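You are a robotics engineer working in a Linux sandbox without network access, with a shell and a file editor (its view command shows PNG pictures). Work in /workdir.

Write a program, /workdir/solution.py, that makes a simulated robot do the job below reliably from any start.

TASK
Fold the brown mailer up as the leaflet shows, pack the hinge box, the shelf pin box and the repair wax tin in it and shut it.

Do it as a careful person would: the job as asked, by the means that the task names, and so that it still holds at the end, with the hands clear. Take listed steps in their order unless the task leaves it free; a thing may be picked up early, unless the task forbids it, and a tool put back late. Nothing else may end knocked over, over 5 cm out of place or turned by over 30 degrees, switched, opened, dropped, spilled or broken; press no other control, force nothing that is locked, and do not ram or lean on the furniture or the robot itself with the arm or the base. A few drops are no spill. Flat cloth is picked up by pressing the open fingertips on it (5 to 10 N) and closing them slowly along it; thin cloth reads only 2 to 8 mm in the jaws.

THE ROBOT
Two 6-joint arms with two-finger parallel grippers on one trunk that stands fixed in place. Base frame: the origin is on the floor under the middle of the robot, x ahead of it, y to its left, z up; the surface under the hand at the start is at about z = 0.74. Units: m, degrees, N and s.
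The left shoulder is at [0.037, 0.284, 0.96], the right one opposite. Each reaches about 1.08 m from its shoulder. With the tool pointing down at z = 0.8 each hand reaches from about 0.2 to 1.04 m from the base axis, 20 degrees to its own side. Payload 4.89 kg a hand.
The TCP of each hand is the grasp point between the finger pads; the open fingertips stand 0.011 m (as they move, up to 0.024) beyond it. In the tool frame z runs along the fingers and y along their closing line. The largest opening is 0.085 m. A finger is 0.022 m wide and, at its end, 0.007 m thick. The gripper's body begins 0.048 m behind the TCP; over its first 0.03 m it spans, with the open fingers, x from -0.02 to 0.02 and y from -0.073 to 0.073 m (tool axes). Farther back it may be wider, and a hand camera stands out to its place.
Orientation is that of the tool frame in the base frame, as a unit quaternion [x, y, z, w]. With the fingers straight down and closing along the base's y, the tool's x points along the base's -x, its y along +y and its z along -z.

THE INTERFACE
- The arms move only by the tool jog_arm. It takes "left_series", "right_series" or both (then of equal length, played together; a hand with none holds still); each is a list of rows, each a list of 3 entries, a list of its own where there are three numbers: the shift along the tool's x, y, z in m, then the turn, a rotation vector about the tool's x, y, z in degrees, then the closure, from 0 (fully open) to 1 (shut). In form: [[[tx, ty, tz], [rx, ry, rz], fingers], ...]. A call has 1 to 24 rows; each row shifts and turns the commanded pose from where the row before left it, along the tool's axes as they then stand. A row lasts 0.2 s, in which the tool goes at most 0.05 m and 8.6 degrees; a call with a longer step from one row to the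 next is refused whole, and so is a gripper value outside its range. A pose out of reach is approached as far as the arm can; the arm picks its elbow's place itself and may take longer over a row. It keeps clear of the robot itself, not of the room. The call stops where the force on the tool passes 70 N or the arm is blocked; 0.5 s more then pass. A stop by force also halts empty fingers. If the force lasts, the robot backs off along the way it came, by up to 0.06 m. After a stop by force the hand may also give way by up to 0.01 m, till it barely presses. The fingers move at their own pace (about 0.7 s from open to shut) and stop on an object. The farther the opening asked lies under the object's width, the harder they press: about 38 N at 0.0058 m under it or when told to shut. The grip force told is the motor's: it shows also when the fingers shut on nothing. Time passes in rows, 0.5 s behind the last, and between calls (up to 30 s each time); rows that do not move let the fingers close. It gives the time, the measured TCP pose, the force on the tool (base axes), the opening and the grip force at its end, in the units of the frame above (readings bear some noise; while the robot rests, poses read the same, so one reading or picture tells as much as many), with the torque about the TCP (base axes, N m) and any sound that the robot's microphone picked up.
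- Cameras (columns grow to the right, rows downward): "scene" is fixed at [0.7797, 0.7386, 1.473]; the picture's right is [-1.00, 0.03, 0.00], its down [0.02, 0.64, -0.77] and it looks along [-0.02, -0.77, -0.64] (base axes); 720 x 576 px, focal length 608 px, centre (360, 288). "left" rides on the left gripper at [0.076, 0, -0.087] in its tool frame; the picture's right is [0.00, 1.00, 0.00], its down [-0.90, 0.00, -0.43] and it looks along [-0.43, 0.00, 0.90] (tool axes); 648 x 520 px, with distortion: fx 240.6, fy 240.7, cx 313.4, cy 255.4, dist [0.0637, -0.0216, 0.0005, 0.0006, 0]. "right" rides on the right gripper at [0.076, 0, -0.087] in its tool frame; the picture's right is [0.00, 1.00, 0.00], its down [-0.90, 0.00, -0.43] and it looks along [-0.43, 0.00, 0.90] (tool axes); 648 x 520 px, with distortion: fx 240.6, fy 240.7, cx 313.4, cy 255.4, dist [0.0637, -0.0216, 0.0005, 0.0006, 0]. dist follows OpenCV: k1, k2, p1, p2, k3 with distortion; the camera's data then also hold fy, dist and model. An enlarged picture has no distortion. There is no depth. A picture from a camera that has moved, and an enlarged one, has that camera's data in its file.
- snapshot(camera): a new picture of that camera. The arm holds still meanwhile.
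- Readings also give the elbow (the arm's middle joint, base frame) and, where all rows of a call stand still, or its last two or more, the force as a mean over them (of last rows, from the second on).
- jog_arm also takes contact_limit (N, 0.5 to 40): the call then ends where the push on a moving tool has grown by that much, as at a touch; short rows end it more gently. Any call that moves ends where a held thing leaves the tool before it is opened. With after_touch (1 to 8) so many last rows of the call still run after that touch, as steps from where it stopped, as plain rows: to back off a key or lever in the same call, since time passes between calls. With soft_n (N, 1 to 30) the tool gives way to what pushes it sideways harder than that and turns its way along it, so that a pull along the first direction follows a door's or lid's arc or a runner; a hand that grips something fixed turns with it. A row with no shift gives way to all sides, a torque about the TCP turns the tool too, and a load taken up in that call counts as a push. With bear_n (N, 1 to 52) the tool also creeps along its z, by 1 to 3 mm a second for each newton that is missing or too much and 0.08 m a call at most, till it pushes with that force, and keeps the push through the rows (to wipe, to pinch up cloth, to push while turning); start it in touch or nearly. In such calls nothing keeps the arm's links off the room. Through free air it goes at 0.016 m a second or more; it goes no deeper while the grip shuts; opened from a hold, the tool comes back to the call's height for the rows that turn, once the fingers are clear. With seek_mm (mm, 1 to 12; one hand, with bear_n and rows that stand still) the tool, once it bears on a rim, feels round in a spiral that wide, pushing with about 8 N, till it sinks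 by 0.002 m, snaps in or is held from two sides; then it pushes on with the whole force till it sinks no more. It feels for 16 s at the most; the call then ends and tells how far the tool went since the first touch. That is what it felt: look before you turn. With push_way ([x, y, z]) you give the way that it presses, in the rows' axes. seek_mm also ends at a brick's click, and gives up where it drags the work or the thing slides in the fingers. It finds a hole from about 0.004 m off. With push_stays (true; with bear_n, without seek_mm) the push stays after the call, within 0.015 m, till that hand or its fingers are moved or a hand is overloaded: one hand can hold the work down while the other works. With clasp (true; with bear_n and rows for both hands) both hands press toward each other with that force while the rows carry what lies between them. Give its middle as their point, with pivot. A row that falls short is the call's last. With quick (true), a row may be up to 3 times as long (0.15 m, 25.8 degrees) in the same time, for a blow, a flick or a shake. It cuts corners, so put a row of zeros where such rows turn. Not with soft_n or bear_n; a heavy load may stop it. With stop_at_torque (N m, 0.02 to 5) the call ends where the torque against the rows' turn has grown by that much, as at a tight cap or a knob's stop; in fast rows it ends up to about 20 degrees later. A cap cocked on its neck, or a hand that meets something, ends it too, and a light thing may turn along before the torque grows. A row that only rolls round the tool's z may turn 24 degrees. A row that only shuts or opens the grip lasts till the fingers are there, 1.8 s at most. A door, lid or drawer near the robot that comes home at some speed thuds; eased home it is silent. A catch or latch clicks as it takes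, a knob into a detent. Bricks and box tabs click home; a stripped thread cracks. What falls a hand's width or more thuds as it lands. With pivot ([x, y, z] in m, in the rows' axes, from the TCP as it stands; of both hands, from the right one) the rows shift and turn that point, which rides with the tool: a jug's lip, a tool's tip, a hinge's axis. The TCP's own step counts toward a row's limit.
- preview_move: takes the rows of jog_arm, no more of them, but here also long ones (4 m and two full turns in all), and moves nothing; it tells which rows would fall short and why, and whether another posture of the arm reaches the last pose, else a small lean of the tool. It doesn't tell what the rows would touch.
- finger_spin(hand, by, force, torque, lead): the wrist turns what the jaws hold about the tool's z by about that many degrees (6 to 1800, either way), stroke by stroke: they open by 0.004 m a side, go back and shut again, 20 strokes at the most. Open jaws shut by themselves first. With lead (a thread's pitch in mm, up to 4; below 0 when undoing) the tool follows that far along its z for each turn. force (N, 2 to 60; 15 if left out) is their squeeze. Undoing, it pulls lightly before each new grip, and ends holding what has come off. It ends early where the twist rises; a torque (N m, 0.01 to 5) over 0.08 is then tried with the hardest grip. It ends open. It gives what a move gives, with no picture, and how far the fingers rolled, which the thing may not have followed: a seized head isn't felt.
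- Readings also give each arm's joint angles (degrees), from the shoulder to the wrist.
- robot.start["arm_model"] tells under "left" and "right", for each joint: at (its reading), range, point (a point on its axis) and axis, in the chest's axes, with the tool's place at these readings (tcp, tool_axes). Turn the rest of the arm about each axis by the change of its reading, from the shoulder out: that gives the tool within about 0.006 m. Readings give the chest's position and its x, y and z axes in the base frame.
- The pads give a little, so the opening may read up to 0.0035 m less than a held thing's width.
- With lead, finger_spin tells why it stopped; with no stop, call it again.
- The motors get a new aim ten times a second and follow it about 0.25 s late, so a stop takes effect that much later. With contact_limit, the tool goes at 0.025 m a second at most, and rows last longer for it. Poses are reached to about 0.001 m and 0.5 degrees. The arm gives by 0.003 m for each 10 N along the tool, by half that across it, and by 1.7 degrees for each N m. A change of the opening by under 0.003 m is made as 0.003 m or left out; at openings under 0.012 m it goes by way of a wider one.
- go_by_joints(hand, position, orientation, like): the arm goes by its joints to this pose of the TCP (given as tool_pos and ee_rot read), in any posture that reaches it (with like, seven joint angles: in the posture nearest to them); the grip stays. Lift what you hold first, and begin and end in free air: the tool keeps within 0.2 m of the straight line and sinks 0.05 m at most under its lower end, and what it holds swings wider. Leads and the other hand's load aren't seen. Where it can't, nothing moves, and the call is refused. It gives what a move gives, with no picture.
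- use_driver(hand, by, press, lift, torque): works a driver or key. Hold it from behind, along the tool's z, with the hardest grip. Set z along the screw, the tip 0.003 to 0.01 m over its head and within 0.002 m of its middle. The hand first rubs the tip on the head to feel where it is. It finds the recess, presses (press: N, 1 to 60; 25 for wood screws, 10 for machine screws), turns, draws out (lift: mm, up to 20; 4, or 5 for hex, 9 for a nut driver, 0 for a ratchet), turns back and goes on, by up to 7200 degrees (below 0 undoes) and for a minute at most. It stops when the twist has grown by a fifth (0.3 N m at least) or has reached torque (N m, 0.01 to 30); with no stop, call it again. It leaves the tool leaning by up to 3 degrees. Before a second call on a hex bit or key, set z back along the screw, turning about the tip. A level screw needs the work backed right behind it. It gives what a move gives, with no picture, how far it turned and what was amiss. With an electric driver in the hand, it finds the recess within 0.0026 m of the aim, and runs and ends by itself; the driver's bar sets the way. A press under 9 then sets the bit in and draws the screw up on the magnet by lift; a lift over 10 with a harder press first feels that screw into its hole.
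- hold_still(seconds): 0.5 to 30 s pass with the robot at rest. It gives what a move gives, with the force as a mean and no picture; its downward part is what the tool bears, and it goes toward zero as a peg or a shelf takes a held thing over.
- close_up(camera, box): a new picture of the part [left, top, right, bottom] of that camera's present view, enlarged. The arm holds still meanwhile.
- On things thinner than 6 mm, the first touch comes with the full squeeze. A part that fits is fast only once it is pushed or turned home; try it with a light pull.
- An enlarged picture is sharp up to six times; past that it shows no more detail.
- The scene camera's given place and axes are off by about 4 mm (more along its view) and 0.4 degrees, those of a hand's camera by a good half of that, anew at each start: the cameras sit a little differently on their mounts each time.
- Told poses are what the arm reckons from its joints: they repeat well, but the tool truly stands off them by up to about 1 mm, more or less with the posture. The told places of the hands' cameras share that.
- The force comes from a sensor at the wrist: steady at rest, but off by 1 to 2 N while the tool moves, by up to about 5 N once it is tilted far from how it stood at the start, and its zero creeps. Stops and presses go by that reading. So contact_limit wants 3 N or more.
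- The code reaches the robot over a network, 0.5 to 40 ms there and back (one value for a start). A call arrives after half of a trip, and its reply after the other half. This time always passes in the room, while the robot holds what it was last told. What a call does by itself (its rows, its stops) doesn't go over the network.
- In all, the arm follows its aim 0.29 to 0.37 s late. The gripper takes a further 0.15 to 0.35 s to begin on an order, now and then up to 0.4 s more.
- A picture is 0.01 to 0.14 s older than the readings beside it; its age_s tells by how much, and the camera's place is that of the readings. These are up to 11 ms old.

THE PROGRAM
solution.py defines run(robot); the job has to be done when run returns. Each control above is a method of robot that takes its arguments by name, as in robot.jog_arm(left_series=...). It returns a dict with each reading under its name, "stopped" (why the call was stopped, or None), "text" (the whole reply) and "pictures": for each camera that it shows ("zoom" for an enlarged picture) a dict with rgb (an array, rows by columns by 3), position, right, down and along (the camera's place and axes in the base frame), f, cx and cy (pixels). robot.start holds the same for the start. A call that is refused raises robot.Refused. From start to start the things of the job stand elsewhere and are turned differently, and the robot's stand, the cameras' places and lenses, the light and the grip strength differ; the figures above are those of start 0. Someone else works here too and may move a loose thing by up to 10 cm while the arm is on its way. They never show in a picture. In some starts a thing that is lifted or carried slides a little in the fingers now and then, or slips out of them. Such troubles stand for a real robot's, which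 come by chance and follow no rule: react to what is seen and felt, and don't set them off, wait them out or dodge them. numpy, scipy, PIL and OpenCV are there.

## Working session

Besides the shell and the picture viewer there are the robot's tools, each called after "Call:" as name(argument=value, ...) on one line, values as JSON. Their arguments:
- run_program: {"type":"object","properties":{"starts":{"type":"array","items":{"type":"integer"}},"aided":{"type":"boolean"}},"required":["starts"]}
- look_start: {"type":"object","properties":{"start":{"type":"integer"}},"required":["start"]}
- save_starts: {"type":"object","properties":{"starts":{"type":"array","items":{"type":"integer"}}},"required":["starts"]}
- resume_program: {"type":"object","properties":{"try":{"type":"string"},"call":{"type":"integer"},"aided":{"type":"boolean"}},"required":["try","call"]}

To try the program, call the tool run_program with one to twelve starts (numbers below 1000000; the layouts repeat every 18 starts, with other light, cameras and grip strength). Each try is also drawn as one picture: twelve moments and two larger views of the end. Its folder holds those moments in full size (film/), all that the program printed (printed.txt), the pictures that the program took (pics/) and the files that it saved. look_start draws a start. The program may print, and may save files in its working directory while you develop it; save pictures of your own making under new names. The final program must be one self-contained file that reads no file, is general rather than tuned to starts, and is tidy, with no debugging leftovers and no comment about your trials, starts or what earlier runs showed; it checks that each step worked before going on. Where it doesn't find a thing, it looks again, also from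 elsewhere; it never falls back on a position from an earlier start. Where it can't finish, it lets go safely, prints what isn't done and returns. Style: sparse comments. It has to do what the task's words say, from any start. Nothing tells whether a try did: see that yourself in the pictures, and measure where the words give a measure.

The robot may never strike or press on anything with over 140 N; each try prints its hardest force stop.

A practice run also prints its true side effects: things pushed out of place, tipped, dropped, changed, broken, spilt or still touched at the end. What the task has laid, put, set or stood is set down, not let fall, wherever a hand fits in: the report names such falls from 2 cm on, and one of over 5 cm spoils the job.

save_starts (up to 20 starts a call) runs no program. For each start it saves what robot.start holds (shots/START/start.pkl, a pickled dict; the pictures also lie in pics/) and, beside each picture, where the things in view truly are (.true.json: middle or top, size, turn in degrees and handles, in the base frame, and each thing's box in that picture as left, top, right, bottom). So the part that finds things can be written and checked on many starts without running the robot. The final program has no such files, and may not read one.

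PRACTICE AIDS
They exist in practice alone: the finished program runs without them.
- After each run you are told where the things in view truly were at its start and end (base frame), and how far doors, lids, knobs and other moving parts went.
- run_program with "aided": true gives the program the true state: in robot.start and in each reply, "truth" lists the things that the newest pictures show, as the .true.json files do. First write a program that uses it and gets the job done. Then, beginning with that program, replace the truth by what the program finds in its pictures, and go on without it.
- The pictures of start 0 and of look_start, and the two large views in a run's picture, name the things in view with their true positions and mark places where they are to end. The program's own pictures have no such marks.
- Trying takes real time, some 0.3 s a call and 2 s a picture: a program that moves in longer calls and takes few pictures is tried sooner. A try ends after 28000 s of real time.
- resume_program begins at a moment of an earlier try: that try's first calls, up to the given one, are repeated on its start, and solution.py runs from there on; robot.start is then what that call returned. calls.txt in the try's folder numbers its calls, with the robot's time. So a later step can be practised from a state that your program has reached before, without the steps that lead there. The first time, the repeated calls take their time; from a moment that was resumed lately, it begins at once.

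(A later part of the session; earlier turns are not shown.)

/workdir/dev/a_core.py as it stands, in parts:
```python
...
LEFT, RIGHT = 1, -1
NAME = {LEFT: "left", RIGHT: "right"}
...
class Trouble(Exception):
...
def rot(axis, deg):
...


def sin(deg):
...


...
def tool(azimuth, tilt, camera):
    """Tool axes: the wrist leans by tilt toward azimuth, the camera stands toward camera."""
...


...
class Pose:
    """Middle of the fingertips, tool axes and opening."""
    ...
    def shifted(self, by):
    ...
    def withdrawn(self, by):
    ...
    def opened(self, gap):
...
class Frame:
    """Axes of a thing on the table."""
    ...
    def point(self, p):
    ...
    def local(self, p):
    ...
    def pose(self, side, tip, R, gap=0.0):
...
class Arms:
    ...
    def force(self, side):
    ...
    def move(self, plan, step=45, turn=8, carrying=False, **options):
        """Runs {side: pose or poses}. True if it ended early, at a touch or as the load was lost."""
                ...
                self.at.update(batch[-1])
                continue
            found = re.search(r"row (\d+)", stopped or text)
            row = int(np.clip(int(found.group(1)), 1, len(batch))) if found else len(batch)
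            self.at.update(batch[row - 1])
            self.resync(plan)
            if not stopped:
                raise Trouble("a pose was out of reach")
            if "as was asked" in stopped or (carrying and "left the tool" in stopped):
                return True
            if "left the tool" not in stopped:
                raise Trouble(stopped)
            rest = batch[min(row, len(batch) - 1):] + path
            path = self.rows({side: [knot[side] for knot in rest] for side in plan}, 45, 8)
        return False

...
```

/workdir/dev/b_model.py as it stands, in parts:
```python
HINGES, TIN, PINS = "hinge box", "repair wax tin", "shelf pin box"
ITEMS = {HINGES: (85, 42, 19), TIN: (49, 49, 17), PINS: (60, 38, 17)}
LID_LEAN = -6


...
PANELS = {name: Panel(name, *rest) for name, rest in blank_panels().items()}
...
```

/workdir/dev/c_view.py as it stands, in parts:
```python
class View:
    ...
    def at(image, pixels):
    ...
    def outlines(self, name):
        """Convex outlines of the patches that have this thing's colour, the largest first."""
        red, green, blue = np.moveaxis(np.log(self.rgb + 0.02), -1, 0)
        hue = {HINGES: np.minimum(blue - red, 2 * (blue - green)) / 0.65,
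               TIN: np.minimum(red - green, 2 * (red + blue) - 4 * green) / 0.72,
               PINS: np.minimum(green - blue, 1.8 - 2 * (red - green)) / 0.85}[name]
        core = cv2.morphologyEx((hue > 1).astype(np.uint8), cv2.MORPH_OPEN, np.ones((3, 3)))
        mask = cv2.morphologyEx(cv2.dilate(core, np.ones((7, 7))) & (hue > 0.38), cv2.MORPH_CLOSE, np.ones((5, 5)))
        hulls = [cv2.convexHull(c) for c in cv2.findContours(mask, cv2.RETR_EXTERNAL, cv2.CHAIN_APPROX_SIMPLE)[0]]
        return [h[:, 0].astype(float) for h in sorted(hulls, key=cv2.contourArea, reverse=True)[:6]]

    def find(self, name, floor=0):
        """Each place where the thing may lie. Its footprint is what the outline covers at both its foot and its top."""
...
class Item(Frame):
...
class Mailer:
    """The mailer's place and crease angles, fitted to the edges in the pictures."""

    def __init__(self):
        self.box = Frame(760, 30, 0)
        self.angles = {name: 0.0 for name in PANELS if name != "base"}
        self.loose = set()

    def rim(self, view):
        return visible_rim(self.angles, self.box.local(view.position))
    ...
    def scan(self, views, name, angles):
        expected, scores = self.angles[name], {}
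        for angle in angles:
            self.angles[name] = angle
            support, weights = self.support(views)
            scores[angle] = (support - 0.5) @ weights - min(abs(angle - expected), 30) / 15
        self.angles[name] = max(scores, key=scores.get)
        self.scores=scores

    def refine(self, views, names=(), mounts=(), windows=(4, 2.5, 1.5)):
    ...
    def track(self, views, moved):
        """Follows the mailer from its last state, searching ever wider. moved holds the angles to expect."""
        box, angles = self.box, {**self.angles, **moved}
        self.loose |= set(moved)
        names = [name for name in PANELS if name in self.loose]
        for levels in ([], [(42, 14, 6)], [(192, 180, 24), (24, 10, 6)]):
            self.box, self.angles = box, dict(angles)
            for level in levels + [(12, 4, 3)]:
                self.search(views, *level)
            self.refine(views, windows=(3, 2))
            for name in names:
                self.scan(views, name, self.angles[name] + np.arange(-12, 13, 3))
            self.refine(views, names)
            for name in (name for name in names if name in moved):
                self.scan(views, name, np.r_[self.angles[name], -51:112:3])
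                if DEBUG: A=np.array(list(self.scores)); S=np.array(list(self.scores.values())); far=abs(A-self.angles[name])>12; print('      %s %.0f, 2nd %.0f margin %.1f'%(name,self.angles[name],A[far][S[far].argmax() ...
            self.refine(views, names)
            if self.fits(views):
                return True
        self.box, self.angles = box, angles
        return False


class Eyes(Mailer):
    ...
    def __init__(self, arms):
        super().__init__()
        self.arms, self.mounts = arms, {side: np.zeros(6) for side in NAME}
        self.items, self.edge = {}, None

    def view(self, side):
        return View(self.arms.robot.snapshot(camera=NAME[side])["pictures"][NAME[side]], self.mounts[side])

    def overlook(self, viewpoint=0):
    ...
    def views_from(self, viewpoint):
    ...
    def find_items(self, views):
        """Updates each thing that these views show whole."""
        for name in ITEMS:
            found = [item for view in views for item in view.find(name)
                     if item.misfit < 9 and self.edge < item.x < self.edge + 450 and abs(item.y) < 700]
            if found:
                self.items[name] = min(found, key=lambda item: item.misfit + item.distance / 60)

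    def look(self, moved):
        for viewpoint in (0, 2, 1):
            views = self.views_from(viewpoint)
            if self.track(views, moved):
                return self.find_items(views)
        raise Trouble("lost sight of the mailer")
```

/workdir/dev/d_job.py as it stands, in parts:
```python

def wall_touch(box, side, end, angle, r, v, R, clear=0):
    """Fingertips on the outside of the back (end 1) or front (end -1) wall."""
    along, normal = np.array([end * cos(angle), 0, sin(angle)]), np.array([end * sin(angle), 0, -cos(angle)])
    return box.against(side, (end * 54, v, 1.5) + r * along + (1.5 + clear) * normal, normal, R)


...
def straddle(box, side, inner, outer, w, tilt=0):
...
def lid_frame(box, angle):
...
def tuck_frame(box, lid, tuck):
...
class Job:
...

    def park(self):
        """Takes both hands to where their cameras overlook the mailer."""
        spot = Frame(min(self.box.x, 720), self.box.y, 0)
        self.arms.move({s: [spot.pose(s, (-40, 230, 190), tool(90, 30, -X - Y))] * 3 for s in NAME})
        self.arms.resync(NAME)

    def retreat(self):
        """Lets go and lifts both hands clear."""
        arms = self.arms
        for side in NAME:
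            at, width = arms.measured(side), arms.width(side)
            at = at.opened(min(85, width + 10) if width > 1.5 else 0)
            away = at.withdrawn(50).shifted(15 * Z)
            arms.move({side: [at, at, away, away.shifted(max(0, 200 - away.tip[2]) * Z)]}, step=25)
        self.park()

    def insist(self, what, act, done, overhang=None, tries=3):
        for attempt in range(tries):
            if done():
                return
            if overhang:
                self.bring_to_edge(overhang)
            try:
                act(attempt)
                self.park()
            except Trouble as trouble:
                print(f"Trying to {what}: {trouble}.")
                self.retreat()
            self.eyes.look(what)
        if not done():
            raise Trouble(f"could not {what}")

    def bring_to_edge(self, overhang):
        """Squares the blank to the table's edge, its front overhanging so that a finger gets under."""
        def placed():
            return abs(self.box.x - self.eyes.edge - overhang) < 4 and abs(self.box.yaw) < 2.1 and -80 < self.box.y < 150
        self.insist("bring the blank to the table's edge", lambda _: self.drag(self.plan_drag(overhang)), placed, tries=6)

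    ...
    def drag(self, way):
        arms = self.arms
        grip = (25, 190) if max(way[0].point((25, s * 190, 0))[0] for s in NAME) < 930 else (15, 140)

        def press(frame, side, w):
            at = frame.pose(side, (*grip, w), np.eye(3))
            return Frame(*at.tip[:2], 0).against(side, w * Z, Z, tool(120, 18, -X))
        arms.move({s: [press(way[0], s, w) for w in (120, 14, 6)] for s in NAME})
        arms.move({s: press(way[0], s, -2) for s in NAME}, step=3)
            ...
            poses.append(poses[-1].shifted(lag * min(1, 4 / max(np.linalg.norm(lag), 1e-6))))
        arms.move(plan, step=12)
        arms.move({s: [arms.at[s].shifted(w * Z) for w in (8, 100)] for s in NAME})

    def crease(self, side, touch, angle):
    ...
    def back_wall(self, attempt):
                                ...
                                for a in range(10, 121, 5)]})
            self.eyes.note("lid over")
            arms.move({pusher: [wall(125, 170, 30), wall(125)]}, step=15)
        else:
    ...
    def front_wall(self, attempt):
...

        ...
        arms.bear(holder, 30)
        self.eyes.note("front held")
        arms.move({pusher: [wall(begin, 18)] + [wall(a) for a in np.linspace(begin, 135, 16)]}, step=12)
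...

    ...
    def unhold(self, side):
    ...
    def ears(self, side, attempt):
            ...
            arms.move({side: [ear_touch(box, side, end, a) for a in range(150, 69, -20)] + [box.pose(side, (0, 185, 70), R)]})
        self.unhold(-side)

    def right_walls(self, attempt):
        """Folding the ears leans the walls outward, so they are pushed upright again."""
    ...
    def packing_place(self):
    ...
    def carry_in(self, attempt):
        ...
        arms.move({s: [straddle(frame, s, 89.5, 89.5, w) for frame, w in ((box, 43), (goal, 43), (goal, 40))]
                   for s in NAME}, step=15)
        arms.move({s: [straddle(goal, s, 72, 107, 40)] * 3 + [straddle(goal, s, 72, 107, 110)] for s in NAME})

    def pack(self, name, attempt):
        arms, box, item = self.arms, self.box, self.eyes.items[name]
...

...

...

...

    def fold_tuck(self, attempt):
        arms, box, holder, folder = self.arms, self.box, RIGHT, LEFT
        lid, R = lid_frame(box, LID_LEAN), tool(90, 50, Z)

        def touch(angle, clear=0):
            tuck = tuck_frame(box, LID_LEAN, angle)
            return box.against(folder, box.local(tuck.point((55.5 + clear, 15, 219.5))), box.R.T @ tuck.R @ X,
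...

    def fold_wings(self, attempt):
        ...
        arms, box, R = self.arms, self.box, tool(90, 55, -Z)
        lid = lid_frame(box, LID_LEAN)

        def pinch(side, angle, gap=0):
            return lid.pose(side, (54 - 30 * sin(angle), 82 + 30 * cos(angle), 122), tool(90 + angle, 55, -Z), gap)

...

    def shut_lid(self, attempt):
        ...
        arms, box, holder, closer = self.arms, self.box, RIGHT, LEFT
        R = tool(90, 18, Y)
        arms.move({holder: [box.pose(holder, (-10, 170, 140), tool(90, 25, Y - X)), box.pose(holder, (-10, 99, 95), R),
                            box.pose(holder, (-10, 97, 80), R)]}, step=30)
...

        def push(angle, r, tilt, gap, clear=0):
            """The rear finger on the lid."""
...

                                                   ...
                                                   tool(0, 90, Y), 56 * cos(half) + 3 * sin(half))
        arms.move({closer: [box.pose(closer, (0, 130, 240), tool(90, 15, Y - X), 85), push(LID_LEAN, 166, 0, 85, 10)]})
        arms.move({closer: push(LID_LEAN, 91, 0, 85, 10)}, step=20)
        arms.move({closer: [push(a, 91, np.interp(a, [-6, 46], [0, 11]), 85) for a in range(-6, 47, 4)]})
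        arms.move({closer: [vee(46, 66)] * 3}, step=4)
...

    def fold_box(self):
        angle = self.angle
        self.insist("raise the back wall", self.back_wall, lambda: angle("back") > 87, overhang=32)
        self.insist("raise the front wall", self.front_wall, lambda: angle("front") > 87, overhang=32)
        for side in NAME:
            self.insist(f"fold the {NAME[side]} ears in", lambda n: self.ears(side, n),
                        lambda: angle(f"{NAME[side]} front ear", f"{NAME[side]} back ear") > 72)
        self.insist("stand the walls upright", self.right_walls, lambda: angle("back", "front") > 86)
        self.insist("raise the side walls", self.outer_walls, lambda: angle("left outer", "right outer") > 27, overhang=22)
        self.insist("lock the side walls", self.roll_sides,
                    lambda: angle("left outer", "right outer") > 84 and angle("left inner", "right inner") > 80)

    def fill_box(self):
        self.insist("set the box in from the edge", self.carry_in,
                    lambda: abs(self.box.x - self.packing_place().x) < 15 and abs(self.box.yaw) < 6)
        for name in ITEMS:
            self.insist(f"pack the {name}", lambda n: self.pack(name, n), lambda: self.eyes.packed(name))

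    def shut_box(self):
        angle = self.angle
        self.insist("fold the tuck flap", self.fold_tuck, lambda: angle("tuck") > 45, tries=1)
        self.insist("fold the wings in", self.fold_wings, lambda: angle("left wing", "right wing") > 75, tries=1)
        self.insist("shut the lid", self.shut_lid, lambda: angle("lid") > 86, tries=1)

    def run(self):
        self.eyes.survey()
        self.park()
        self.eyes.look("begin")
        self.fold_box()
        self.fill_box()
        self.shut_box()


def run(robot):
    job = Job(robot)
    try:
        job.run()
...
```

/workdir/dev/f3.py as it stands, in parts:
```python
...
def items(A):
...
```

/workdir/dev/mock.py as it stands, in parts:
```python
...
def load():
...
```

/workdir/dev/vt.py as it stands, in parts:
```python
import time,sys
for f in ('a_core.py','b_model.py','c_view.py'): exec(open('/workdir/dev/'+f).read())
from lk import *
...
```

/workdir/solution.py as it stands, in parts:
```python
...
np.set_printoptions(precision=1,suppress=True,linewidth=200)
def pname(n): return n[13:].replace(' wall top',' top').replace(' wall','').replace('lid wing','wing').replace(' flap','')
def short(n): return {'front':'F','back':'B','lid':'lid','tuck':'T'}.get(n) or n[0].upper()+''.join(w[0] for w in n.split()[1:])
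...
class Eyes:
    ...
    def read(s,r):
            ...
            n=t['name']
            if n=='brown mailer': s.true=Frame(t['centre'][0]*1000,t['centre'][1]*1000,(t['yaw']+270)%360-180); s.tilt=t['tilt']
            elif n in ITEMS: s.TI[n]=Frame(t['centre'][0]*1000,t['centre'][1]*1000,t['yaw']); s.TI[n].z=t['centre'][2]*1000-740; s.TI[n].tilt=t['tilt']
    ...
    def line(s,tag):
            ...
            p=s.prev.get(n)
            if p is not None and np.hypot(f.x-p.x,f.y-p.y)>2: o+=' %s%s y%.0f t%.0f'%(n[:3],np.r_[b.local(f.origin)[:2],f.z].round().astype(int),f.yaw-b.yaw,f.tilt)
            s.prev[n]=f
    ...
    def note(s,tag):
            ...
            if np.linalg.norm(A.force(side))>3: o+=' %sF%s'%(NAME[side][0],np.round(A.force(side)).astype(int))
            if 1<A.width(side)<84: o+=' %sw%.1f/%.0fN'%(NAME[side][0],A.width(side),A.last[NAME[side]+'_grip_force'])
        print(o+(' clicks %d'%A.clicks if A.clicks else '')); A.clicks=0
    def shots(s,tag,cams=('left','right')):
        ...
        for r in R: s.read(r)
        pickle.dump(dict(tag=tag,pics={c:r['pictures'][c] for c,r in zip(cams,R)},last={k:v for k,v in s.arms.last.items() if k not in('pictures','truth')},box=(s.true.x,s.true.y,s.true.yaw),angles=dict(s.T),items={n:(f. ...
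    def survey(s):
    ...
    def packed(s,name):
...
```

View /tmp/m.png

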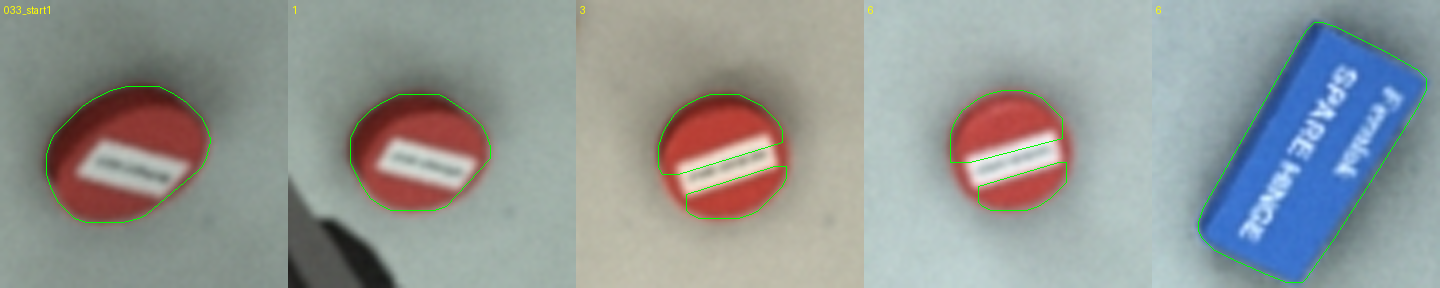

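```bash
cd /workdir/dev; python3 - <<'EOF'
s=open('c_view.py').read()
s=s.replace("cv2.dilate(core, np.ones((7, 7))) & (hue > 0.38), cv2.MORPH_CLOSE, np.ones((5, 5)))","cv2.dilate(core, np.ones((11, 11))) & (hue > 0.42), cv2.MORPH_CLOSE, np.ones((17, 17)))")
i=s.index('                if DEBUG'); j=s.index('\n',i); s=s[:i]+s[j+1:]
s=s.replace("        self.scores=scores\n","")
i=s.index('    def look(self, moved)')
s=s[:i]+'''    def look(self, moved, as_hoped=lambda: True):
        """Adds views from elsewhere while the mailer isn't found, and once if it isn't as hoped."""
        views = []
        for viewpoint in (0, 2, 1):
            views += self.views_from(viewpoint)
            if self.track(views, moved) and (viewpoint or as_hoped()):
                return self.find_items(views)
        raise Trouble("lost sight of the mailer")

    def look_inside(self, side):
        """Notes what lies in the box, from straight above it."""
        self.arms.move({side: [self.box.pose(side, (-15, 90, 160), tool(90, 12, -Y), 30)] * 3})
        view, self.packed = self.view(side), {}
        for name in ITEMS:
            found = [item for item in view.find(name, 3) if np.all(np.abs(self.box.local(item.origin)[:2]) < (50, 82))]
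            if found:
                self.packed[name] = min(found, key=lambda item: item.misfit)
'''
s=s.replace("self.items, self.edge = {}, None","self.items, self.packed, self.edge = {}, {}, None")
s=s.replace('''        """Updates each thing that these views show whole."""
        for name in ITEMS:
            found = [item for view in views for item in view.find(name)
                     if item.misfit < 9 and self.edge < item.x < self.edge + 450 and abs(item.y) < 700]
            if found:
                self.items[name] = min(found, key=lambda item: item.misfit + item.distance / 60)
''','''        """Updates and names the things that these views show whole."""
        seen = {}
        for name in ITEMS:
            found = [item for view in views for item in view.find(name)
                     if item.misfit < 9 and self.edge < item.x < self.edge + 450 and abs(item.y) < 700]
            if found:
                seen[name] = min(found, key=lambda item: item.misfit + item.distance / 60)
        self.items.update(seen)
        return set(seen)
''')
open('c_view.py','w').write(s)

s=open('d_job.py').read()
def sub(a,b,new):
    global s
    i=s.index(a); j=s.index(b,i); s=s[:i]+new+s[j:]
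sub('    def park(self)','    def retreat','')
s=s.replace('''            arms.move({side: [at, at, away, away.shifted(max(0, 200 - away.tip[2]) * Z)]}, step=25)
        self.park()
''','''            arms.move({side: [at, at, away, away.shifted(max(0, 200 - away.tip[2]) * Z)]}, step=25)
''')
sub('    def insist(','    def bring_to_edge','''    def insist(self, what, act, done, moved=None, overhang=None, tries=3):
        """Acts and looks until the step is seen to be done. moved holds the angles that it should leave."""
        for attempt in range(tries):
            if done():
                return
            if overhang:
                self.bring_to_edge(overhang)
            try:
                act(attempt)
            except Trouble as trouble:
                print(f"Trying to {what}: {trouble}.")
                self.retreat()
            self.eyes.look(moved or {}, done if moved else lambda: True)
        if not done():
            raise Trouble(f"could not {what}")

''')
s=s.replace('''        arms.move(plan, step=12)
''','''        arms.move(plan, step=12)
        self.eyes.box = way[-1]
''')
s=s.replace("            self.unhold(-side)\n            self.park()\n","            self.unhold(-side)\n            self.eyes.overlook()\n")
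s=s.replace('''                   for s in NAME}, step=15)
        arms.move({s: [straddle(goal, s, 72''','''                   for s in NAME}, step=15)
        self.eyes.box = goal
        arms.move({s: [straddle(goal, s, 72''')
sub('    def pack(self','    def fold_tuck','''    def hover(self, name):
        """Brings a hand over the thing, looking again until it lies where the hand is."""
        arms, eyes = self.arms, self.eyes
        for viewpoint in (2, 1, 3, 0):
            for _ in range(3 if name in eyes.items else 0):
                item = eyes.items[name]
                side = LEFT if item.y > self.box.y else RIGHT
                above = self.grasp(name, item).shifted(125 * Z)
                arms.move({side: [self.beside(side, above, 150), above, above, above]})
                if name not in eyes.find_items([eyes.view(side)]):
                    break
                if np.linalg.norm(eyes.items[name].origin - item.origin) < 20:
                    return side
                arms.move({side: self.beside(side, above, 150)})
            eyes.overlook()
            eyes.find_items(eyes.views_from(viewpoint))
            eyes.overlook()
        raise Trouble(f"could not find the {name}")

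    def grasp(self, name, item):
        spot = Frame(item.x, item.y, 0 if name == TIN else item.yaw)
        return spot.pose(LEFT, (0, 0, max(5, item.size[2] - 16)), tool(180, 7, -X), item.size[1] + 26)

    def beside(self, side, pose, w):
        """This pose at another height, and far enough out to pass the lid's wing."""
        u, v, _ = self.box.local(pose.tip)
        return Pose(self.box.point((u, side * max(side * v, 225), w)), pose.R, pose.gap)

    def pack(self, name):
        arms, box, side = self.arms, self.box, self.hover(name)
        item, ((u, v), lean) = self.eyes.items[name], SLOTS[name]
        width, grasp = item.size[1], self.grasp(name, item)
        arms.move({side: grasp.shifted(32 * Z)})
        if arms.move({side: grasp}, step=8, contact_limit=8):
            raise Trouble("the fingers met something")
        held = grasp.opened(width - 3)
        arms.move({side: [grasp.opened(width + 6)] + [held] * 3})
        self.eyes.note("gripped")
        if arms.last[NAME[side] + "_grip_force"] < 3:
            raise Trouble("the fingers shut on nothing")
        R = tool(180, 7, -X)
        down = box.pose(LEFT, (u, v, grasp.tip[2] + 2.5 + width / 2 * abs(sin(lean))), rot(X, lean) @ R, held.gap)
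        top = down.withdrawn(120).shifted(box.R @ (-12, 0, 0))
        way = [held.shifted(32 * Z), self.beside(side, held, 40), box.pose(side, (-20, 200, 40), R, held.gap),
               box.pose(side, (-20, 170, 120), R, held.gap), top, down.withdrawn(85), down.withdrawn(34)]
        if not arms.move({side: way}, carrying=True):
            self.eyes.note("carried")
            arms.move({side: down.shifted(-2 * Z)}, step=5, contact_limit=4, carrying=True)
            self.eyes.note("lowered")
            free = arms.at[side].opened(width + 6)
            arms.move({side: [free] * 4 + [free.withdrawn(40)]}, step=12)
            arms.move({side: top.opened(free.gap)})
        else:
            print(f"The {name} slipped.")
            arms.move({side: arms.at[side].withdrawn(max(0, 150 - arms.at[side].tip[2]))})
        self.eyes.look_inside(side)

''')
s=s.replace("lid, R = lid_frame(box, LID_LEAN), tool(90, 50, Z)","lean, R = self.angle(\"lid\"), tool(90, 50, Z)\n        lid = lid_frame(box, lean)")
s=s.replace("tuck_frame(box, LID_LEAN, angle)","tuck_frame(box, lean, angle)").replace("lid = lid_frame(box, LID_LEAN)\n\n        def pinch","lid = lid_frame(box, self.angle(\"lid\"))\n\n        def pinch")
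s=s.replace("push(LID_LEAN,","push(lean,").replace("        R = tool(90, 18, Y)\n","        lean, R = self.angle(\"lid\"), tool(90, 18, Y)\n").replace("np.interp(a, [-6, 46], [0, 11]), 85) for a in range(-6, 47, 4)]","np.interp(a, [-6, 46], [0, 11]), 85) for a in np.linspace(lean, 46, 14)]")
sub('    def fold_box','def run(robot)','''    def fold_box(self):
        angle, insist = self.angle, self.insist
        insist("raise the back wall", self.back_wall, lambda: angle("back") > 88,
               {"back": 94, "lid": -10, **both("back ear", -38)}, overhang=32)
        insist("raise the front wall", self.front_wall, lambda: angle("front") > 88,
               {"front": 93, **both("front ear", -38)}, overhang=32)
        for side in NAME:
            ears = {f"{NAME[side]} {end} ear": 88 for end in ("front", "back")}
            insist(f"fold the {NAME[side]} ears in", lambda n: self.ears(side, n), lambda: angle(*ears) > 72, ears)
        insist("stand the walls upright", self.right_walls, lambda: angle("back", "front") > 87, {"front": 91, "back": 92})
        insist("raise the side walls", self.outer_walls, lambda: angle(*both("outer")) > 27, both("outer", 38), overhang=22)
        rolled = {**both("outer"), **both("top"), **both("inner")}
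        insist("lock the side walls", self.roll_sides, lambda: angle(*both("outer")) > 83, rolled)
        self.eyes.angles.update(rolled, front=90, back=90, **both("front ear"), **both("back ear"))
        self.eyes.loose = {"lid"}

    def fill_box(self):
        self.insist("set the box in from the edge", self.carry_in,
                    lambda: abs(self.box.x - self.packing_place().x) < 15 and abs(self.box.yaw) < 6)
        for name in ITEMS:
            self.insist(f"pack the {name}", lambda _: self.pack(name), lambda: name in self.eyes.packed, tries=4)

    def shut_box(self):
        angle, insist = self.angle, self.insist
        insist("fold the tuck flap", self.fold_tuck, lambda: angle("tuck") > 45, {"tuck": 62, "lid": -6}, tries=1)
        insist("fold the wings in", self.fold_wings, lambda: angle(*both("wing")) > 75, both("wing"), tries=1)
        insist("shut the lid", self.shut_lid, lambda: angle("lid") > 86, {"lid": 90, "tuck": 90}, tries=1)

    def run(self):
        self.eyes.survey()
        self.fold_box()
        self.fill_box()
        self.shut_box()


''')
s=s.replace('''def wall_touch(''','''def both(panel, angle=90):
    return {f"{name} {panel}": angle for name in NAME.values()}


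def wall_touch(''',1)
open('d_job.py','w').write(s)
s=open('b_model.py').read()
s=s.replace("LID_LEAN = -6\n","SLOTS = {HINGES: ((2, 50), 24), TIN: ((-18, -47), -22), PINS: ((8, 0), 0)}\n")
open('b_model.py','w').write(s)
EOF
cat > e_dev.py <<'EOF'


import pickle,collections,time
np.set_printoptions(precision=1,suppress=True,linewidth=200,legacy='1.25')
RESUME=None
def pname(n): return n[13:].replace(' wall top',' top').replace(' wall','').replace('lid wing','wing').replace(' flap','')
def short(n): return {'front':'F','back':'B','lid':'lid','tuck':'T'}.get(n) or n[0].upper()+''.join(w[0] for w in n.split()[1:])
class Counted:
    def __init__(s,r): s.r=r; s.n=0; s.start=r.start; s.Refused=r.Refused; s.T={}; s.TI={}; s.true=None; s.pics=[]; s.t=0; s.read(r.start)
    def read(s,r):
        s.t=r.get('t',s.t)
        for t in r.get('truth',[]):
            n=t['name']
            if n=='brown mailer': s.true=Frame(t['centre'][0]*1000,t['centre'][1]*1000,(t['yaw']+270)%360-180); s.tilt=t['tilt']
            elif n in ITEMS: s.TI[n]=(t['centre'][0]*1000,t['centre'][1]*1000,t['centre'][2]*1000-740,t['yaw'],t['tilt'])
            elif 'now' in t: s.T[pname(n)]=t['now']
    def __getattr__(s,k):
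        def call(**kw):
            r=getattr(s.r,k)(**kw); s.n+=1
            if k=='snapshot': s.pics.append((kw['camera'],r['pictures'][kw['camera']]))
            else: s.T={}
            if r.get('stopped') and 'as was asked' not in r['stopped'] and 'left the tool' not in r['stopped']: print('   !call %d: %s'%(s.n,r['stopped'][:110]))
            for l in r['text'].splitlines():
                if 'heard' in l: print('   call %d %s'%(s.n,l[:60]))
            s.read(r); return r
        return call
Real=Eyes
class Eyes(Real):
    def __init__(s,arms):
        super().__init__(arms); s.k=0; s.prev={}; s.shown={}
        if RESUME:
            d=RESUME; s.box=Frame(*d['box']); s.angles=d['angles']; s.loose=set(d['loose']); s.edge=d['edge']; s.mounts={k:np.array(v) for k,v in d['mounts'].items()}; s.arms.robot.n=d['call']
            s.items={n:Item(*v) for n,v in d['items'].items()}; s.packed={n:Item(*v) for n,v in d['packed'].items()}
    def state(s):
        it=lambda D:{n:(float(i.x),float(i.y),float(i.yaw),i.size.tolist(),float(i.misfit),float(i.distance)) for n,i in D.items()}
        return dict(box=(float(s.box.x),float(s.box.y),float(s.box.yaw)),angles={k:float(v) for k,v in s.angles.items()},loose=sorted(s.loose),edge=s.edge and float(s.edge),mounts={k:v.tolist() for k,v in s.mounts.items()},items=it(s.items),packed=it(s.packed),call=s.arms.robot.n)
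    def dump(s,before,moved):
        R=s.arms.robot; b=R.true
        pickle.dump(dict(pics=R.pics,before=before,moved=moved,state=s.state(),box=b and (b.x,b.y,b.yaw),angles=dict(R.T),items=dict(R.TI)),open('look%02d.pkl'%s.k,'wb')); n=len(R.pics); R.pics=[]
        o='[%d] c%d t%.0f%s M(%.0f,%.0f,%.1f)'%(s.k,R.n,R.t,' %dv'%n if n>2 else '',s.box.x,s.box.y,s.box.yaw); s.k+=1
        if b: e=np.r_[s.box.x-b.x,s.box.y-b.y,s.box.yaw-b.yaw]; o+=' err%s'%e if np.abs(e*(1,1,2)).max()>2.2 else ''
        for n in PANELS:
            if n in s.loose:
                a,t=s.angles[n],R.T.get(n)
                if abs(a-s.shown.get(n,0))>2.5 or (t is not None and abs(t-a)>5): o+=' %s=%.0f'%(short(n),a)+('/%.0f'%t if t is not None and abs(t-a)>2 else ''); s.shown[n]=a
        return o
    def survey(s):
        if RESUME: return
        before=s.state()
        try: super().survey()
        finally: print(s.dump(before,{}),'edge',s.edge,' '.join('%s(%.0f,%.0f)'%(n[:3],i.x,i.y) for n,i in s.items.items()))
    def look(s,moved,*a):
        before=s.state()
        try: super().look(moved,*a)
        finally: print(s.dump(before,moved),s.what[:22])
    def look_inside(s,side):
        super().look_inside(side); print('   inside:',' '.join('%s(%.0f,%.0f,%.0f|%.0f)'%(n[:3],*s.box.local(i.origin)[:2],i.yaw-s.box.yaw,i.misfit) for n,i in s.packed.items()))
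    def note(s,tag):
        A=s.arms; R=A.robot; o='   '+tag+':'
        if R.true:
            d=s.box.local(R.true.origin); e=np.r_[d[:2],R.true.yaw-s.box.yaw]
            if np.abs(e).max()>2.5: o+=' d%s'%e.round().astype(int)
            for n,a in sorted(R.T.items()):
                if abs(a-s.prev.get(n,0))>=4 and not('ear' in n and a<0): o+=' %s=%.0f'%(short(n),a); s.prev[n]=a
            for n,t in R.TI.items():
                p=s.prev.get(n); s.prev[n]=t
                if p is not None and np.hypot(t[0]-p[0],t[1]-p[1])>2: o+=' %s%s y%.0f t%.0f'%(n[:3],np.r_[R.true.local(np.array(t[:3]))].round().astype(int),t[3]-R.true.yaw,t[4])
        for side in NAME:
            if 3<np.linalg.norm(A.force(side)) and not 20<A.force(side)[2]<33: o+=' %sF%s'%(NAME[side][0],np.round(A.force(side)).astype(int))
            if 1<A.width(side)<84 and A.last[NAME[side]+'_grip_force']>1: o+=' %sw%.1f/%.0fN'%(NAME[side][0],A.width(side),A.last[NAME[side]+'_grip_force'])
        if tag not in QUIET: print(o)
QUIET=('lid over','front held','ear','creased')
RealJob=Job
class Job(RealJob):
    def __init__(s,robot): super().__init__(Counted(robot)); s.skip=RESUME and RESUME['from']; s.stack=[]
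    def insist(s,what,*a,**k):
        if s.skip and s.skip not in what: return
        s.skip=None
        if STOP and STOP in what: raise Trouble('stopped for the test')
        s.stack.append(what); s.eyes.what=what
        try: super().insist(what,*a,**k)
        finally: s.stack.pop(); s.eyes.what=s.stack[-1] if s.stack else ''
STOP=None
EOF
cat > mk.py <<'EOF'
#!/usr/bin/env python3
"""mk.py [RUN LOOK FROM] [stop=WHAT] : dev build, optionally resuming"""
import sys,glob,pickle
s=''.join(open('/workdir/dev/'+f).read() for f in ('a_core.py','b_model.py','c_view.py','d_job.py','e_dev.py'))
a=[x for x in sys.argv[1:] if '=' not in x]
if a:
    d=pickle.load(open(glob.glob(f'/workdir/runs/{a[0]}*')[0]+'/look%02d.pkl'%int(a[1]),'rb'))['state']; d['from']=a[2]
    s+='RESUME=%r\n'%d; print('resume at call',d['call'])
for x in sys.argv[1:]:
    if x.startswith('stop='): s+='STOP=%r\n'%x[5:]
    if x.startswith('quiet='): s+='QUIET=%r\n'%(x[6:].split(','),)
    if x.startswith('add='): s+=open(x[4:]).read()
open('/workdir/solution.py','w').write(s); compile(s,'solution.py','exec')
EOF
chmod +x mk.py; ./mk.py; python3 -c "import numpy; print(numpy.__version__)"; python3 -m pyflakes ../solution.py 2>&1 | head; grep -n "snapshot" ../runs/033_start4/calls.txt | head -3; head -3 ../runs/033_start4/calls.txt
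```

```text
2.3.5
python3.13: No module named pyflakes
2:2 3.5 s snapshot
3:3 3.6 s snapshot
5:5 7.3 s snapshot
1 3.5 s jog_arm
2 3.5 s snapshot
3 3.6 s snapshot
```

Call:
run_program(starts=[2,7], aided=true)

```text
start 2: the program ran to its end; ended at 531 s after 217 calls; force stops 0; side effects: none; picture: runs/034_start2/film.png
truly, at the start (base frame, m): brown mailer middle [0.748, -0.052, 0.741], turned -65.0 degrees; hinge box middle [0.771, -0.334, 0.749], turned -112.0 degrees; brown mailer inside top [0.751, -0.05, 0.743], turned -65.0 degrees; shelf pin box middle [0.884, -0.322, 0.748], turned -120.0 degrees; repair wax tin middle [0.782, 0.356, 0.748], turned -122.0 degrees; brown mailer left inner wall middle [0.663, 0.13, 0.741], turned to 0.0 degrees (shut 90.0, open 0.0); brown mailer left front ear middle [0.622, 0.015, 0.741], turned to -0.0 degrees (shut 90.0, open 0.0); brown mailer left wall top middle [0.679, 0.097, 0.741], turned to -0.0 degrees (shut 90.0, open 0.0); brown mailer right front ear middle [0.718, -0.191, 0.741], turned to -0.0 degrees (shut 90.0, open 0.0); brown mailer left outer wall middle [0.694, 0.064, 0.741], turned to -0.0 degrees (shut 90.0, open 0.0); brown mailer right inner wall middle [0.832, -0.233, 0.741], turned to 0.0 degrees (shut 90.0, open 0.0); brown mailer right wall top middle [0.817, -0.2, 0.741], turned to 0.0 degrees (shut 90.0, open 0.0); brown mailer left back ear middle [0.778, 0.088, 0.741], turned to 0.0 degrees (shut 90.0, open 0.0); brown mailer front wall middle [0.669, -0.088, 0.741], turned to 0.0 degrees (shut 90.0, open 0.0); brown mailer right outer wall middle [0.801, -0.167, 0.741], turned to -0.0 degrees (shut 90.0, open 0.0); brown mailer back wall middle [0.827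, -0.015, 0.741], turned to -0.0 degrees (shut 90.0, open 0.0)
truly, at the end (base frame, m): brown mailer middle [0.721, -0.018, 0.741], turned -92.0 degrees; hinge box middle [0.723, 0.038, 0.752], turned 179.0 degrees; brown mailer inside top [0.725, -0.018, 0.743], turned -92.0 degrees; shelf pin box middle [0.731, -0.018, 0.751], turned 178.0 degrees; repair wax tin middle [0.697, -0.066, 0.751], turned -127.0 degrees; brown mailer tuck flap middle [0.668, -0.016, 0.87], turned to 60.8 degrees (shut 90.0, open 0.0); brown mailer right lid wing middle [0.716, -0.1, 0.825], turned to 90.3 degrees (shut 90.0, open 0.0); brown mailer left lid wing middle [0.722, 0.064, 0.825], turned to 89.8 degrees (shut 90.0, open 0.0); brown mailer right wall top middle [0.717, -0.108, 0.809], turned to 80.3 degrees (shut 90.0, open 0.0); brown mailer left wall top middle [0.724, 0.072, 0.809], turned to 80.3 degrees (shut 90.0, open 0.0); brown mailer lid middle [0.735, -0.019, 0.844], turned to 47.0 degrees (shut 90.0, open 0.0); brown mailer right outer wall middle [0.717, -0.112, 0.775], turned to 89.7 degrees (shut 90.0, open 0.0); brown mailer right inner wall middle [0.717, -0.105, 0.777], turned to 99.0 degrees (shut 90.0, open 0.0); brown mailer left outer wall middle [0.724, 0.075, 0.775], turned to 89.7 degrees (shut 90.0, open 0.0); brown mailer left inner wall middle [0.724, 0.068, 0.777], turned to 99.0 degrees (shut 90.0, open 0.0); brown mailer front wall middle [0.667, -0.016, 0.775], turned to 90.7 degrees (shut 90.0, open 0.0)
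truly, parts that move: brown mailer left inner wall turns from 90 (shut) to 0 (open) degrees: 0 at the start, 0 to 107.3 on the way, 99 at the end; brown mailer left front ear turns from 90 (shut) to 0 (open) degrees: -0 at the start, -72.9 to 158.8 on the way, 89.5 at the end; brown mailer left wall top turns from 90 (shut) to 0 (open) degrees: -0 at the start, -0.1 to 98 on the way, 80.3 at the end; brown mailer right front ear turns from 90 (shut) to 0 (open) degrees: -0 at the start, -72.9 to 156.1 on the way, 89.5 at the end; brown mailer left outer wall turns from 90 (shut) to 0 (open) degrees: -0 at the start, -0 to 90.4 on the way, 89.7 at the end; brown mailer right inner wall turns from 90 (shut) to 0 (open) degrees: 0 at the start, 0 to 109.6 on the way, 99 at the end; brown mailer right wall top turns from 90 (shut) to 0 (open) degrees: 0 at the start, -0.1 to 99 on the way, 80.3 at the end; brown mailer left back ear turns from 90 (shut) to 0 (open) degrees: 0 at the start, -68.9 to 147.9 on the way, 89.5 at the end
[0] c12 t16 8v M(749,-51,24.8) edge 635.5 hin(772,-331) rep(784,356) she(882,-323)
[1] c19 t30 M(678,-31,3.8) bring the blank to the
[2] c26 t42 M(670,-31,0.6) bring the blank to the
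[3] c43 t95 M(668,-31,0.9) B=95 lid=-10 Lbe=-40 Rbe=-39 raise the back wall
[4] c55 t137 M(672,-30,-0.2) F=93 Lfe=-39/-41 Rfe=-40 raise the front wall
[5] c69 t174 M(674,-31,-1.5) F=83 B=84 Lfe=92 Lbe=84 Rfe=-42 fold the left ears in
[6] c83 t212 M(674,-31,-1.4) F=87 Rfe=90 Rbe=89 fold the right ears in
[7] c95 t243 M(674,-31,-1.3) F=93 B=91 stand the walls uprigh
[8] c102 t258 M(658,-30,-0.1) bring the blank to the
   outer wall: B=90 F=92 Lbe=89 Lo=85 Rbe=88
   outer wall: Lbe=85 Lo=38 Ro=85
[9] c119 t303 M(660,-30,-0.1) Lo=39 Ro=41 raise the side walls
   rolled: Lbe=89 Li=48 Lo=89 Lt=98 Ri=50 Ro=89 Rt=98
   pinched: d[-3  0  0] Li=104 Lt=77 Ri=104 Rt=76 lF[ 0 -6  2] lw9.6/37N rF[-2  4  4] rw9.6/30N
[10] c130 t335 M(658,-29,-0.2) B=88 Lo=90 Lt=83/78 Li=88/101 Lfe=88 Ro=90 Rt=83/78 Ri=89/101 lock the side walls
[11] c136 t349 M(711,-27,-0.0) set the box in from th
   gripped: Ri=100 hin[  60 -305   10] y-112 t0 rw41.6/13N
   carried: hin[-2 35 52] y180 t24 rw41.6/13N
   lowered: hin[ 2 48 20] y180 t24 rw41.6/12N
   inside: hin(2,52,-0|2)
[12] c150 t376 4v M(711,-27,0.0) pack the hinge box
   gripped: hin[ 2 52 12] y180 t0 lw48.3/18N
   carried: rep[-23 -33  54] y-124 t22 lw48.3/18N
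   lowered: rep[-18 -45  21] y-124 t22 lw48.3/17N
   inside: hin(1,52,-0|3) rep(-20,-48,40|1)
[13] c164 t399 4v M(711,-27,0.0) pack the repair wax ti
   gripped: rep[-19 -48  11] y-124 t0 rw37.8/10N
   carried: she[ 7  1 45] y180 t0 rw37.8/10N
   lowered: she[11  1 12] y180 t0 rw37.8/10N
   inside: hin(2,57,-0|2) rep(-20,-48,41|4) she(11,-0,-1|19)
[14] c178 t426 4v M(711,-27,0.0) pack the shelf pin box
   tuck: d[-4 -2  1] T=117 hin[ 3 57 13] y-180 t0 she[11  1 12] y-181 t0 lF[0 2 6] rw3.2/32N
[15] c187 t449 M(709,-28,0.4) lid=-14 T=61 fold the tuck flap
   call 189 heard: click, click
   call 190 heard: click, click
   wings half: Li=99 Lw=41 Rw=40 T=59 hin[ 2 57 12] y-179 t0
   wings: Lw=157 Rw=157 she[11  1 12] y179 t0 lF[-2  3  2] rw16.6/2N
[16] c200 t486 M(713,-26,-0.3) Lw=90 Rw=91 fold the wings in
   vee: Lw=90 lid=44 Rw=90 T=107 lF[-3  1  3]
   entered: lid=55 lw37.8/19N rF[-2  1 20]
[17] c217 t531 4v M(721,-17,-2.3) lid=48 shut the lid
Not done: could not shut the lid.

start 7: the program ran to its end; ended at 545 s after 223 calls; force stops 0; side effects: spares flap is still touched; picture: runs/034_start7/film.png
truly, at the start (base frame, m): brown mailer middle [0.767, 0.144, 0.741], turned -121.0 degrees; hinge box middle [0.675, -0.21, 0.749], turned 158.0 degrees; brown mailer inside top [0.771, 0.142, 0.743], turned -121.0 degrees; shelf pin box middle [0.803, -0.228, 0.748], turned -110.0 degrees; repair wax tin middle [0.781, 0.414, 0.748], turned -76.0 degrees; brown mailer front wall middle [0.693, 0.189, 0.741], turned to 0.0 degrees (shut 90.0, open 0.0); brown mailer left front ear middle [0.753, 0.286, 0.741], turned to -0.0 degrees (shut 90.0, open 0.0); brown mailer right front ear middle [0.635, 0.091, 0.741], turned to -0.0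 degrees (shut 90.0, open 0.0); brown mailer right inner wall middle [0.664, -0.027, 0.741], turned to 0.0 degrees (shut 90.0, open 0.0); brown mailer left outer wall middle [0.833, 0.252, 0.741], turned to -0.0 degrees (shut 90.0, open 0.0); brown mailer left wall top middle [0.852, 0.284, 0.741], turned to 0.0 degrees (shut 90.0, open 0.0); brown mailer right wall top middle [0.683, 0.004, 0.741], turned to 0.0 degrees (shut 90.0, open 0.0); brown mailer left inner wall middle [0.871, 0.315, 0.741], turned to 0.0 degrees (shut 90.0, open 0.0); brown mailer right outer wall middle [0.702, 0.035, 0.741], turned to -0.0 degrees (shut 90.0, open 0.0); brown mailer back wall middle [0.842, 0.098, 0.741], turned to -0.0 degrees (shut 90.0, open 0.0); brown mailer left back ear middle [0.9, 0.197, 0.741], turned to 0.0 degrees (shut 90.0, open 0.0)
truly, at the end (base frame, m): brown mailer middle [0.687, 0.213, 0.813], turned 90.0 degrees; hinge box middle [0.691, 0.198, 0.833], turned -4.0 degrees; brown mailer inside top [0.683, 0.214, 0.815], turned 90.0 degrees; shelf pin box middle [0.671, 0.24, 0.812], turned -18.0 degrees; repair wax tin middle [0.704, 0.268, 0.789], turned 87.0 degrees; brown mailer tuck flap middle [0.672, 0.315, 0.994], turned to -14.0 degrees (shut 90.0, open 0.0); brown mailer lid middle [0.659, 0.275, 0.923], turned to 4.0 degrees (shut 90.0, open 0.0); brown mailer left lid wing middle [0.682, 0.2, 0.959], turned to 88.6 degrees (shut 90.0, open 0.0); brown mailer right lid wing middle [0.683, 0.343, 0.878], turned to 90.4 degrees (shut 90.0, open 0.0); brown mailer left wall top middle [0.7, 0.167, 0.915], turned to 81.8 degrees (shut 90.0, open 0.0); brown mailer back wall middle [0.64, 0.234, 0.85], turned to 89.2 degrees (shut 90.0, open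 0.0); brown mailer left back ear middle [0.663, 0.153, 0.89], turned to 89.5 degrees (shut 90.0, open 0.0); brown mailer left inner wall middle [0.693, 0.154, 0.885], turned to 97.5 degrees (shut 90.0, open 0.0); brown mailer left outer wall middle [0.693, 0.147, 0.887], turned to 89.6 degrees (shut 90.0, open 0.0); brown mailer right wall top middle [0.7, 0.324, 0.826], turned to 80.9 degrees (shut 90.0, open 0.0); brown mailer front wall middle [0.747, 0.223, 0.832], turned to 89.6 degrees (shut 90.0, open 0.0)
truly, parts that move: brown mailer front wall turns from 90 (shut) to 0 (open) degrees: 0 at the start, -1.5 to 159.9 on the way, 89.6 at the end; brown mailer left front ear turns from 90 (shut) to 0 (open) degrees: -0 at the start, -74.1 to 161.6 on the way, 89.5 at the end; brown mailer right front ear turns from 90 (shut) to 0 (open) degrees: -0 at the start, -74.1 to 155.5 on the way, 89.5 at the end; brown mailer right inner wall turns from 90 (shut) to 0 (open) degrees: 0 at the start, 0 to 108.9 on the way, 99 at the end; brown mailer left outer wall turns from 90 (shut) to 0 (open) degrees: -0 at the start, -0 to 90.4 on the way, 89.6 at the end; brown mailer left wall top turns from 90 (shut) to 0 (open) degrees: 0 at the start, -0.1 to 99 on the way, 81.8 at the end; brown mailer right wall top turns from 90 (shut) to 0 (open) degrees: 0 at the start, -0.1 to 99 on the way, 80.9 at the end; brown mailer left inner wall turns from 90 (shut) to 0 (open) degrees: 0 at the start, 0 to 100 on the way, 97.5 at the end
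[0] c12 t16 8v M(767,142,-31.3) edge 585.5 hin(675,-209) rep(781,409) she(803,-227)
[1] c20 t32 M(635,105,-5.8) bring the blank to the
[2] c27 t44 M(619,91,-0.5) bring the blank to the
[3] c44 t95 M(618,91,-1.3) B=95 lid=-10 Lbe=-38 Rbe=-40 raise the back wall
[4] c56 t135 M(620,91,-0.7) F=93 Lfe=-41 Rfe=-41 raise the front wall
[5] c70 t174 M(623,91,-2.4) F=84 B=86 Lfe=93 Lbe=84 Rfe=-44/-42 Rbe=-33 fold the left ears in
[6] c84 t210 M(623,91,-2.3) Lbe=86 Rfe=89 Rbe=89/86 fold the right ears in
[7] c96 t239 M(624,91,-2.4) F=92 B=93 stand the walls uprigh
[8] c103 t253 M(608,90,-0.4) bring the blank to the
   outer wall: F=92 Lbe=89 Lo=86 Rbe=86
   outer wall: Lbe=85 Lo=39 Ro=82
[9] c120 t295 M(610,91,-0.9) Lo=39 Ro=37 raise the side walls
   rolled: Lbe=89 Li=48 Lo=89 Lt=98 Ri=49 Ro=89 Rt=98
   call 128 heard: click, click
   pinched: Li=100 Lt=80 Ri=107 Rt=73 lF[ 1 -4  0] lw10.8/29N rF[-1  4  3] rw9.3/30N
[10] c133 t330 M(609,89,-0.8) F=89 B=89 Lo=90 Lt=82 Li=89/99 Ro=90 Rt=80/77 Ri=89/102 lock the side walls
[11] c139 t346 M(690,87,-0.3) set the box in from th
   gripped: Ri=101 Rt=78 rw41.7/6N
   carried: hin[-2 32 51] y180 t24 rw41.7/6N
   lowered: hin[ 1 45 20] y180 t23 rw41.7/8N
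   inside: hin(1,51,-0|3)
[12] c153 t369 4v M(691,87,-0.2) pack the hinge box
   gripped: hin[ 1 50 12] y180 t0 lw48.3/17N
   carried: rep[-23 -33  51] y-76 t22 lw48.3/17N
   lowered: rep[-19 -45  20] y-76 t22 lw48.3/17N
   inside: hin(1,50,-0|4) rep(-21,-50,42|5)
[13] c167 t392 4v M(691,87,-0.3) pack the repair wax ti
   gripped: rep[-20 -47  11] y-78 t0 rw37.5/6N
   carried: she[ 5 -1 45] y-180 t0 rw37.5/6N
   lowered: she[ 9 -1 12] y-180 t0 rw37.5/7N
   inside: hin(1,57,1|3) rep(-22,-49,90|11) she(10,-3,-4|19)
[14] c181 t418 4v M(691,87,-0.3) pack the shelf pin box
   tuck: T=118 hin[ 2 54 12] y-180 t0 rep[-21 -49  12] y-79 t0 lF[ 1 -2  6] rw3.3/24N
[15] c190 t442 M(691,88,-0.5) T=61 fold the tuck flap
   wings half: Lw=40 Rw=42 T=60 rep[-21 -49  11] y-79 t0
   wings: d[ 0 -3  1] Lw=155 Rw=158 rep[-24 -48  11] y-80 t0
[16] c203 t480 M(691,83,-0.8) Lw=91 Rw=92 fold the wings in
   call 205 heard: click, click
   vee: Lw=89 lid=46 Rw=91 T=107 lF[-2  0  4] lw33.3/2N rF[-2  0 19]
   entered: lid=55 lw38.7/16N rF[-2  0 19]
[17] c223 t545 6v M(691,83,-0.8) err[   4.4 -129.9  179.2] lid=90/4 T=90/-14 shut the lid
Not done: lost sight of the mailer.
```

```bash
cd /workdir; cat runs/030*/printed.txt | cut -c1-220 | tail -30; ls dev/old2; ls runs/034_start2/film; tail -22 runs/034_start2/calls.txt | awk '{printf "%s:%s:%s ",$1,$2,substr($4,1,4)}'
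```

```text
start: M(699,-77,0) y-1 t0 F=91 Li=100 Lt=79 Lw=92 Rbe=90 Ri=98 Ro=90 Rt=81 Rw=89 T=111 lid=66 | lF[-4 -2  4]w33.5 rF[-4 -1 20]
opened: M(699,-77,0) y-1 t0 F=89 Li=100 Lt=79 Lw=92 Rbe=90 Ri=98 Ro=90 Rt=81 Rw=89 T=105 lid=66 | lF[ 0 -1  3]w65.1 rF[-5  0 20]
74: M(699,-77,0) y-1 t0 F=89 Li=100 Lt=79 Lw=92 Rbe=90 Ri=98 Ro=90 Rt=81 Rw=89 T=103 lid=72 | lF[ 2 -1  2]w65.1 rF[-5 -1 21]
80: M(699,-77,0) y-1 t0 F=89 Li=100 Lt=79 Lw=92 Rbe=90 Ri=98 Ro=90 Rt=81 Rw=89 T=100 lid=78 | lF[ 0 -2  2]w65.1 rF[-5  0 20]
84: M(699,-77,0) y-1 t0 F=89 Li=100 Lt=79 Lw=92 Rbe=90 Ri=98 Ro=90 Rt=81 Rw=89 T=97 lid=82 | lF[-1 -1  3]w64.8 rF[-5  0 20]
87: M(699,-77,0) y-1 t0 F=89 Li=100 Lt=79 Lw=92 Rbe=90 Ri=98 Ro=90 Rt=81 Rw=89 T=94 lid=85 | lF[ 0 -1  2]w64.8 rF[-4  0 20]
89: M(699,-77,0) y-1 t0 F=89 Li=100 Lt=79 Lw=92 Rbe=90 Ri=98 Ro=90 Rt=81 Rw=89 T=93 lid=87 | lF[-1 -1  3]w64.8 rF[-4 -1 20]
90: M(699,-77,0) y-1 t0 F=89 Li=100 Lt=79 Lw=92 Rbe=90 Ri=98 Ro=90 Rt=81 Rw=89 T=92 lid=88 | lF[ 0 -1  2]w64.8 rF[-4 -1 20]
91: M(699,-77,0) y-1 t0 F=89 Li=100 Lt=79 Lw=92 Rbe=90 Ri=98 Ro=90 Rt=81 Rw=89 T=90 lid=89 | lF[ 0 -1  2]w64.8 rF[-4 -1 20]
92: M(699,-77,0) y-1 t0 F=89 Li=100 Lt=79 Lw=92 Rbe=90 Ri=98 Ro=90 Rt=81 Rw=89 T=89 lid=90 | lF[0 0 2]w64.8 rF[-4  0 20]
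[y1]: M(699,-77,0) y-1 t0 F=89 Li=100 Lt=79 Lw=92 Rbe=90 Ri=98 Ro=90 Rt=81 Rw=89 T=89 lid=90 | lF[0 0 2]w64.8 rF[-4  0 20]
[y2]: M(699,-77,0) y-1 t0 B=91 F=89 Lt=79 Rbe=90 Rfe=90 Ri=98 Ro=90 Rt=81 Rw=89 T=89 lid=90 | lF[ 0 -1 -1] rF[-4 -1 20]
   ! resync right [-0.7  0.  -7.3]
[y3]: M(699,-77,0) y-1 t0 Lbe=90 Li=100 Lo=90 Lt=79 Lw=92 Rbe=90 Rfe=90 Ri=98 Ro=90 Rt=81 Rw=89 | lF[ 0  0 -1] rF[0 0 0]
core.py
d_job_v1.py
dbg.py
f1.py
f2.py
f3.py
mock.py
x1.py
x2.py
00_0s.png
01_28s.png
02_51s.png
03_81s.png
04_109s.png
05_144s.png
06_186s.png
07_234s.png
08_298s.png
09_354s.png
10_439s.png
11_531s.png
196:479.1:hold 197:484.2:jog_ 198:486.5:jog_ 199:486.5:snap 200:486.5:snap 201:493.1:jog_ 202:495.0:jog_ 203:499.2:jog_ 204:500.7:jog_ 205:504.2:jog_ 206:506.9:jog_ 207:510.1:jog_ 208:513.7:jog_ 209:517.4:jog_ 210:520.3:jog_ 211:521.4:jog_ 212:526.1:jog_ 213:526.1:snap 214:526.1:snap 215:531.1:jog_ 216:531.1:snap 217:531.2:snap 
```

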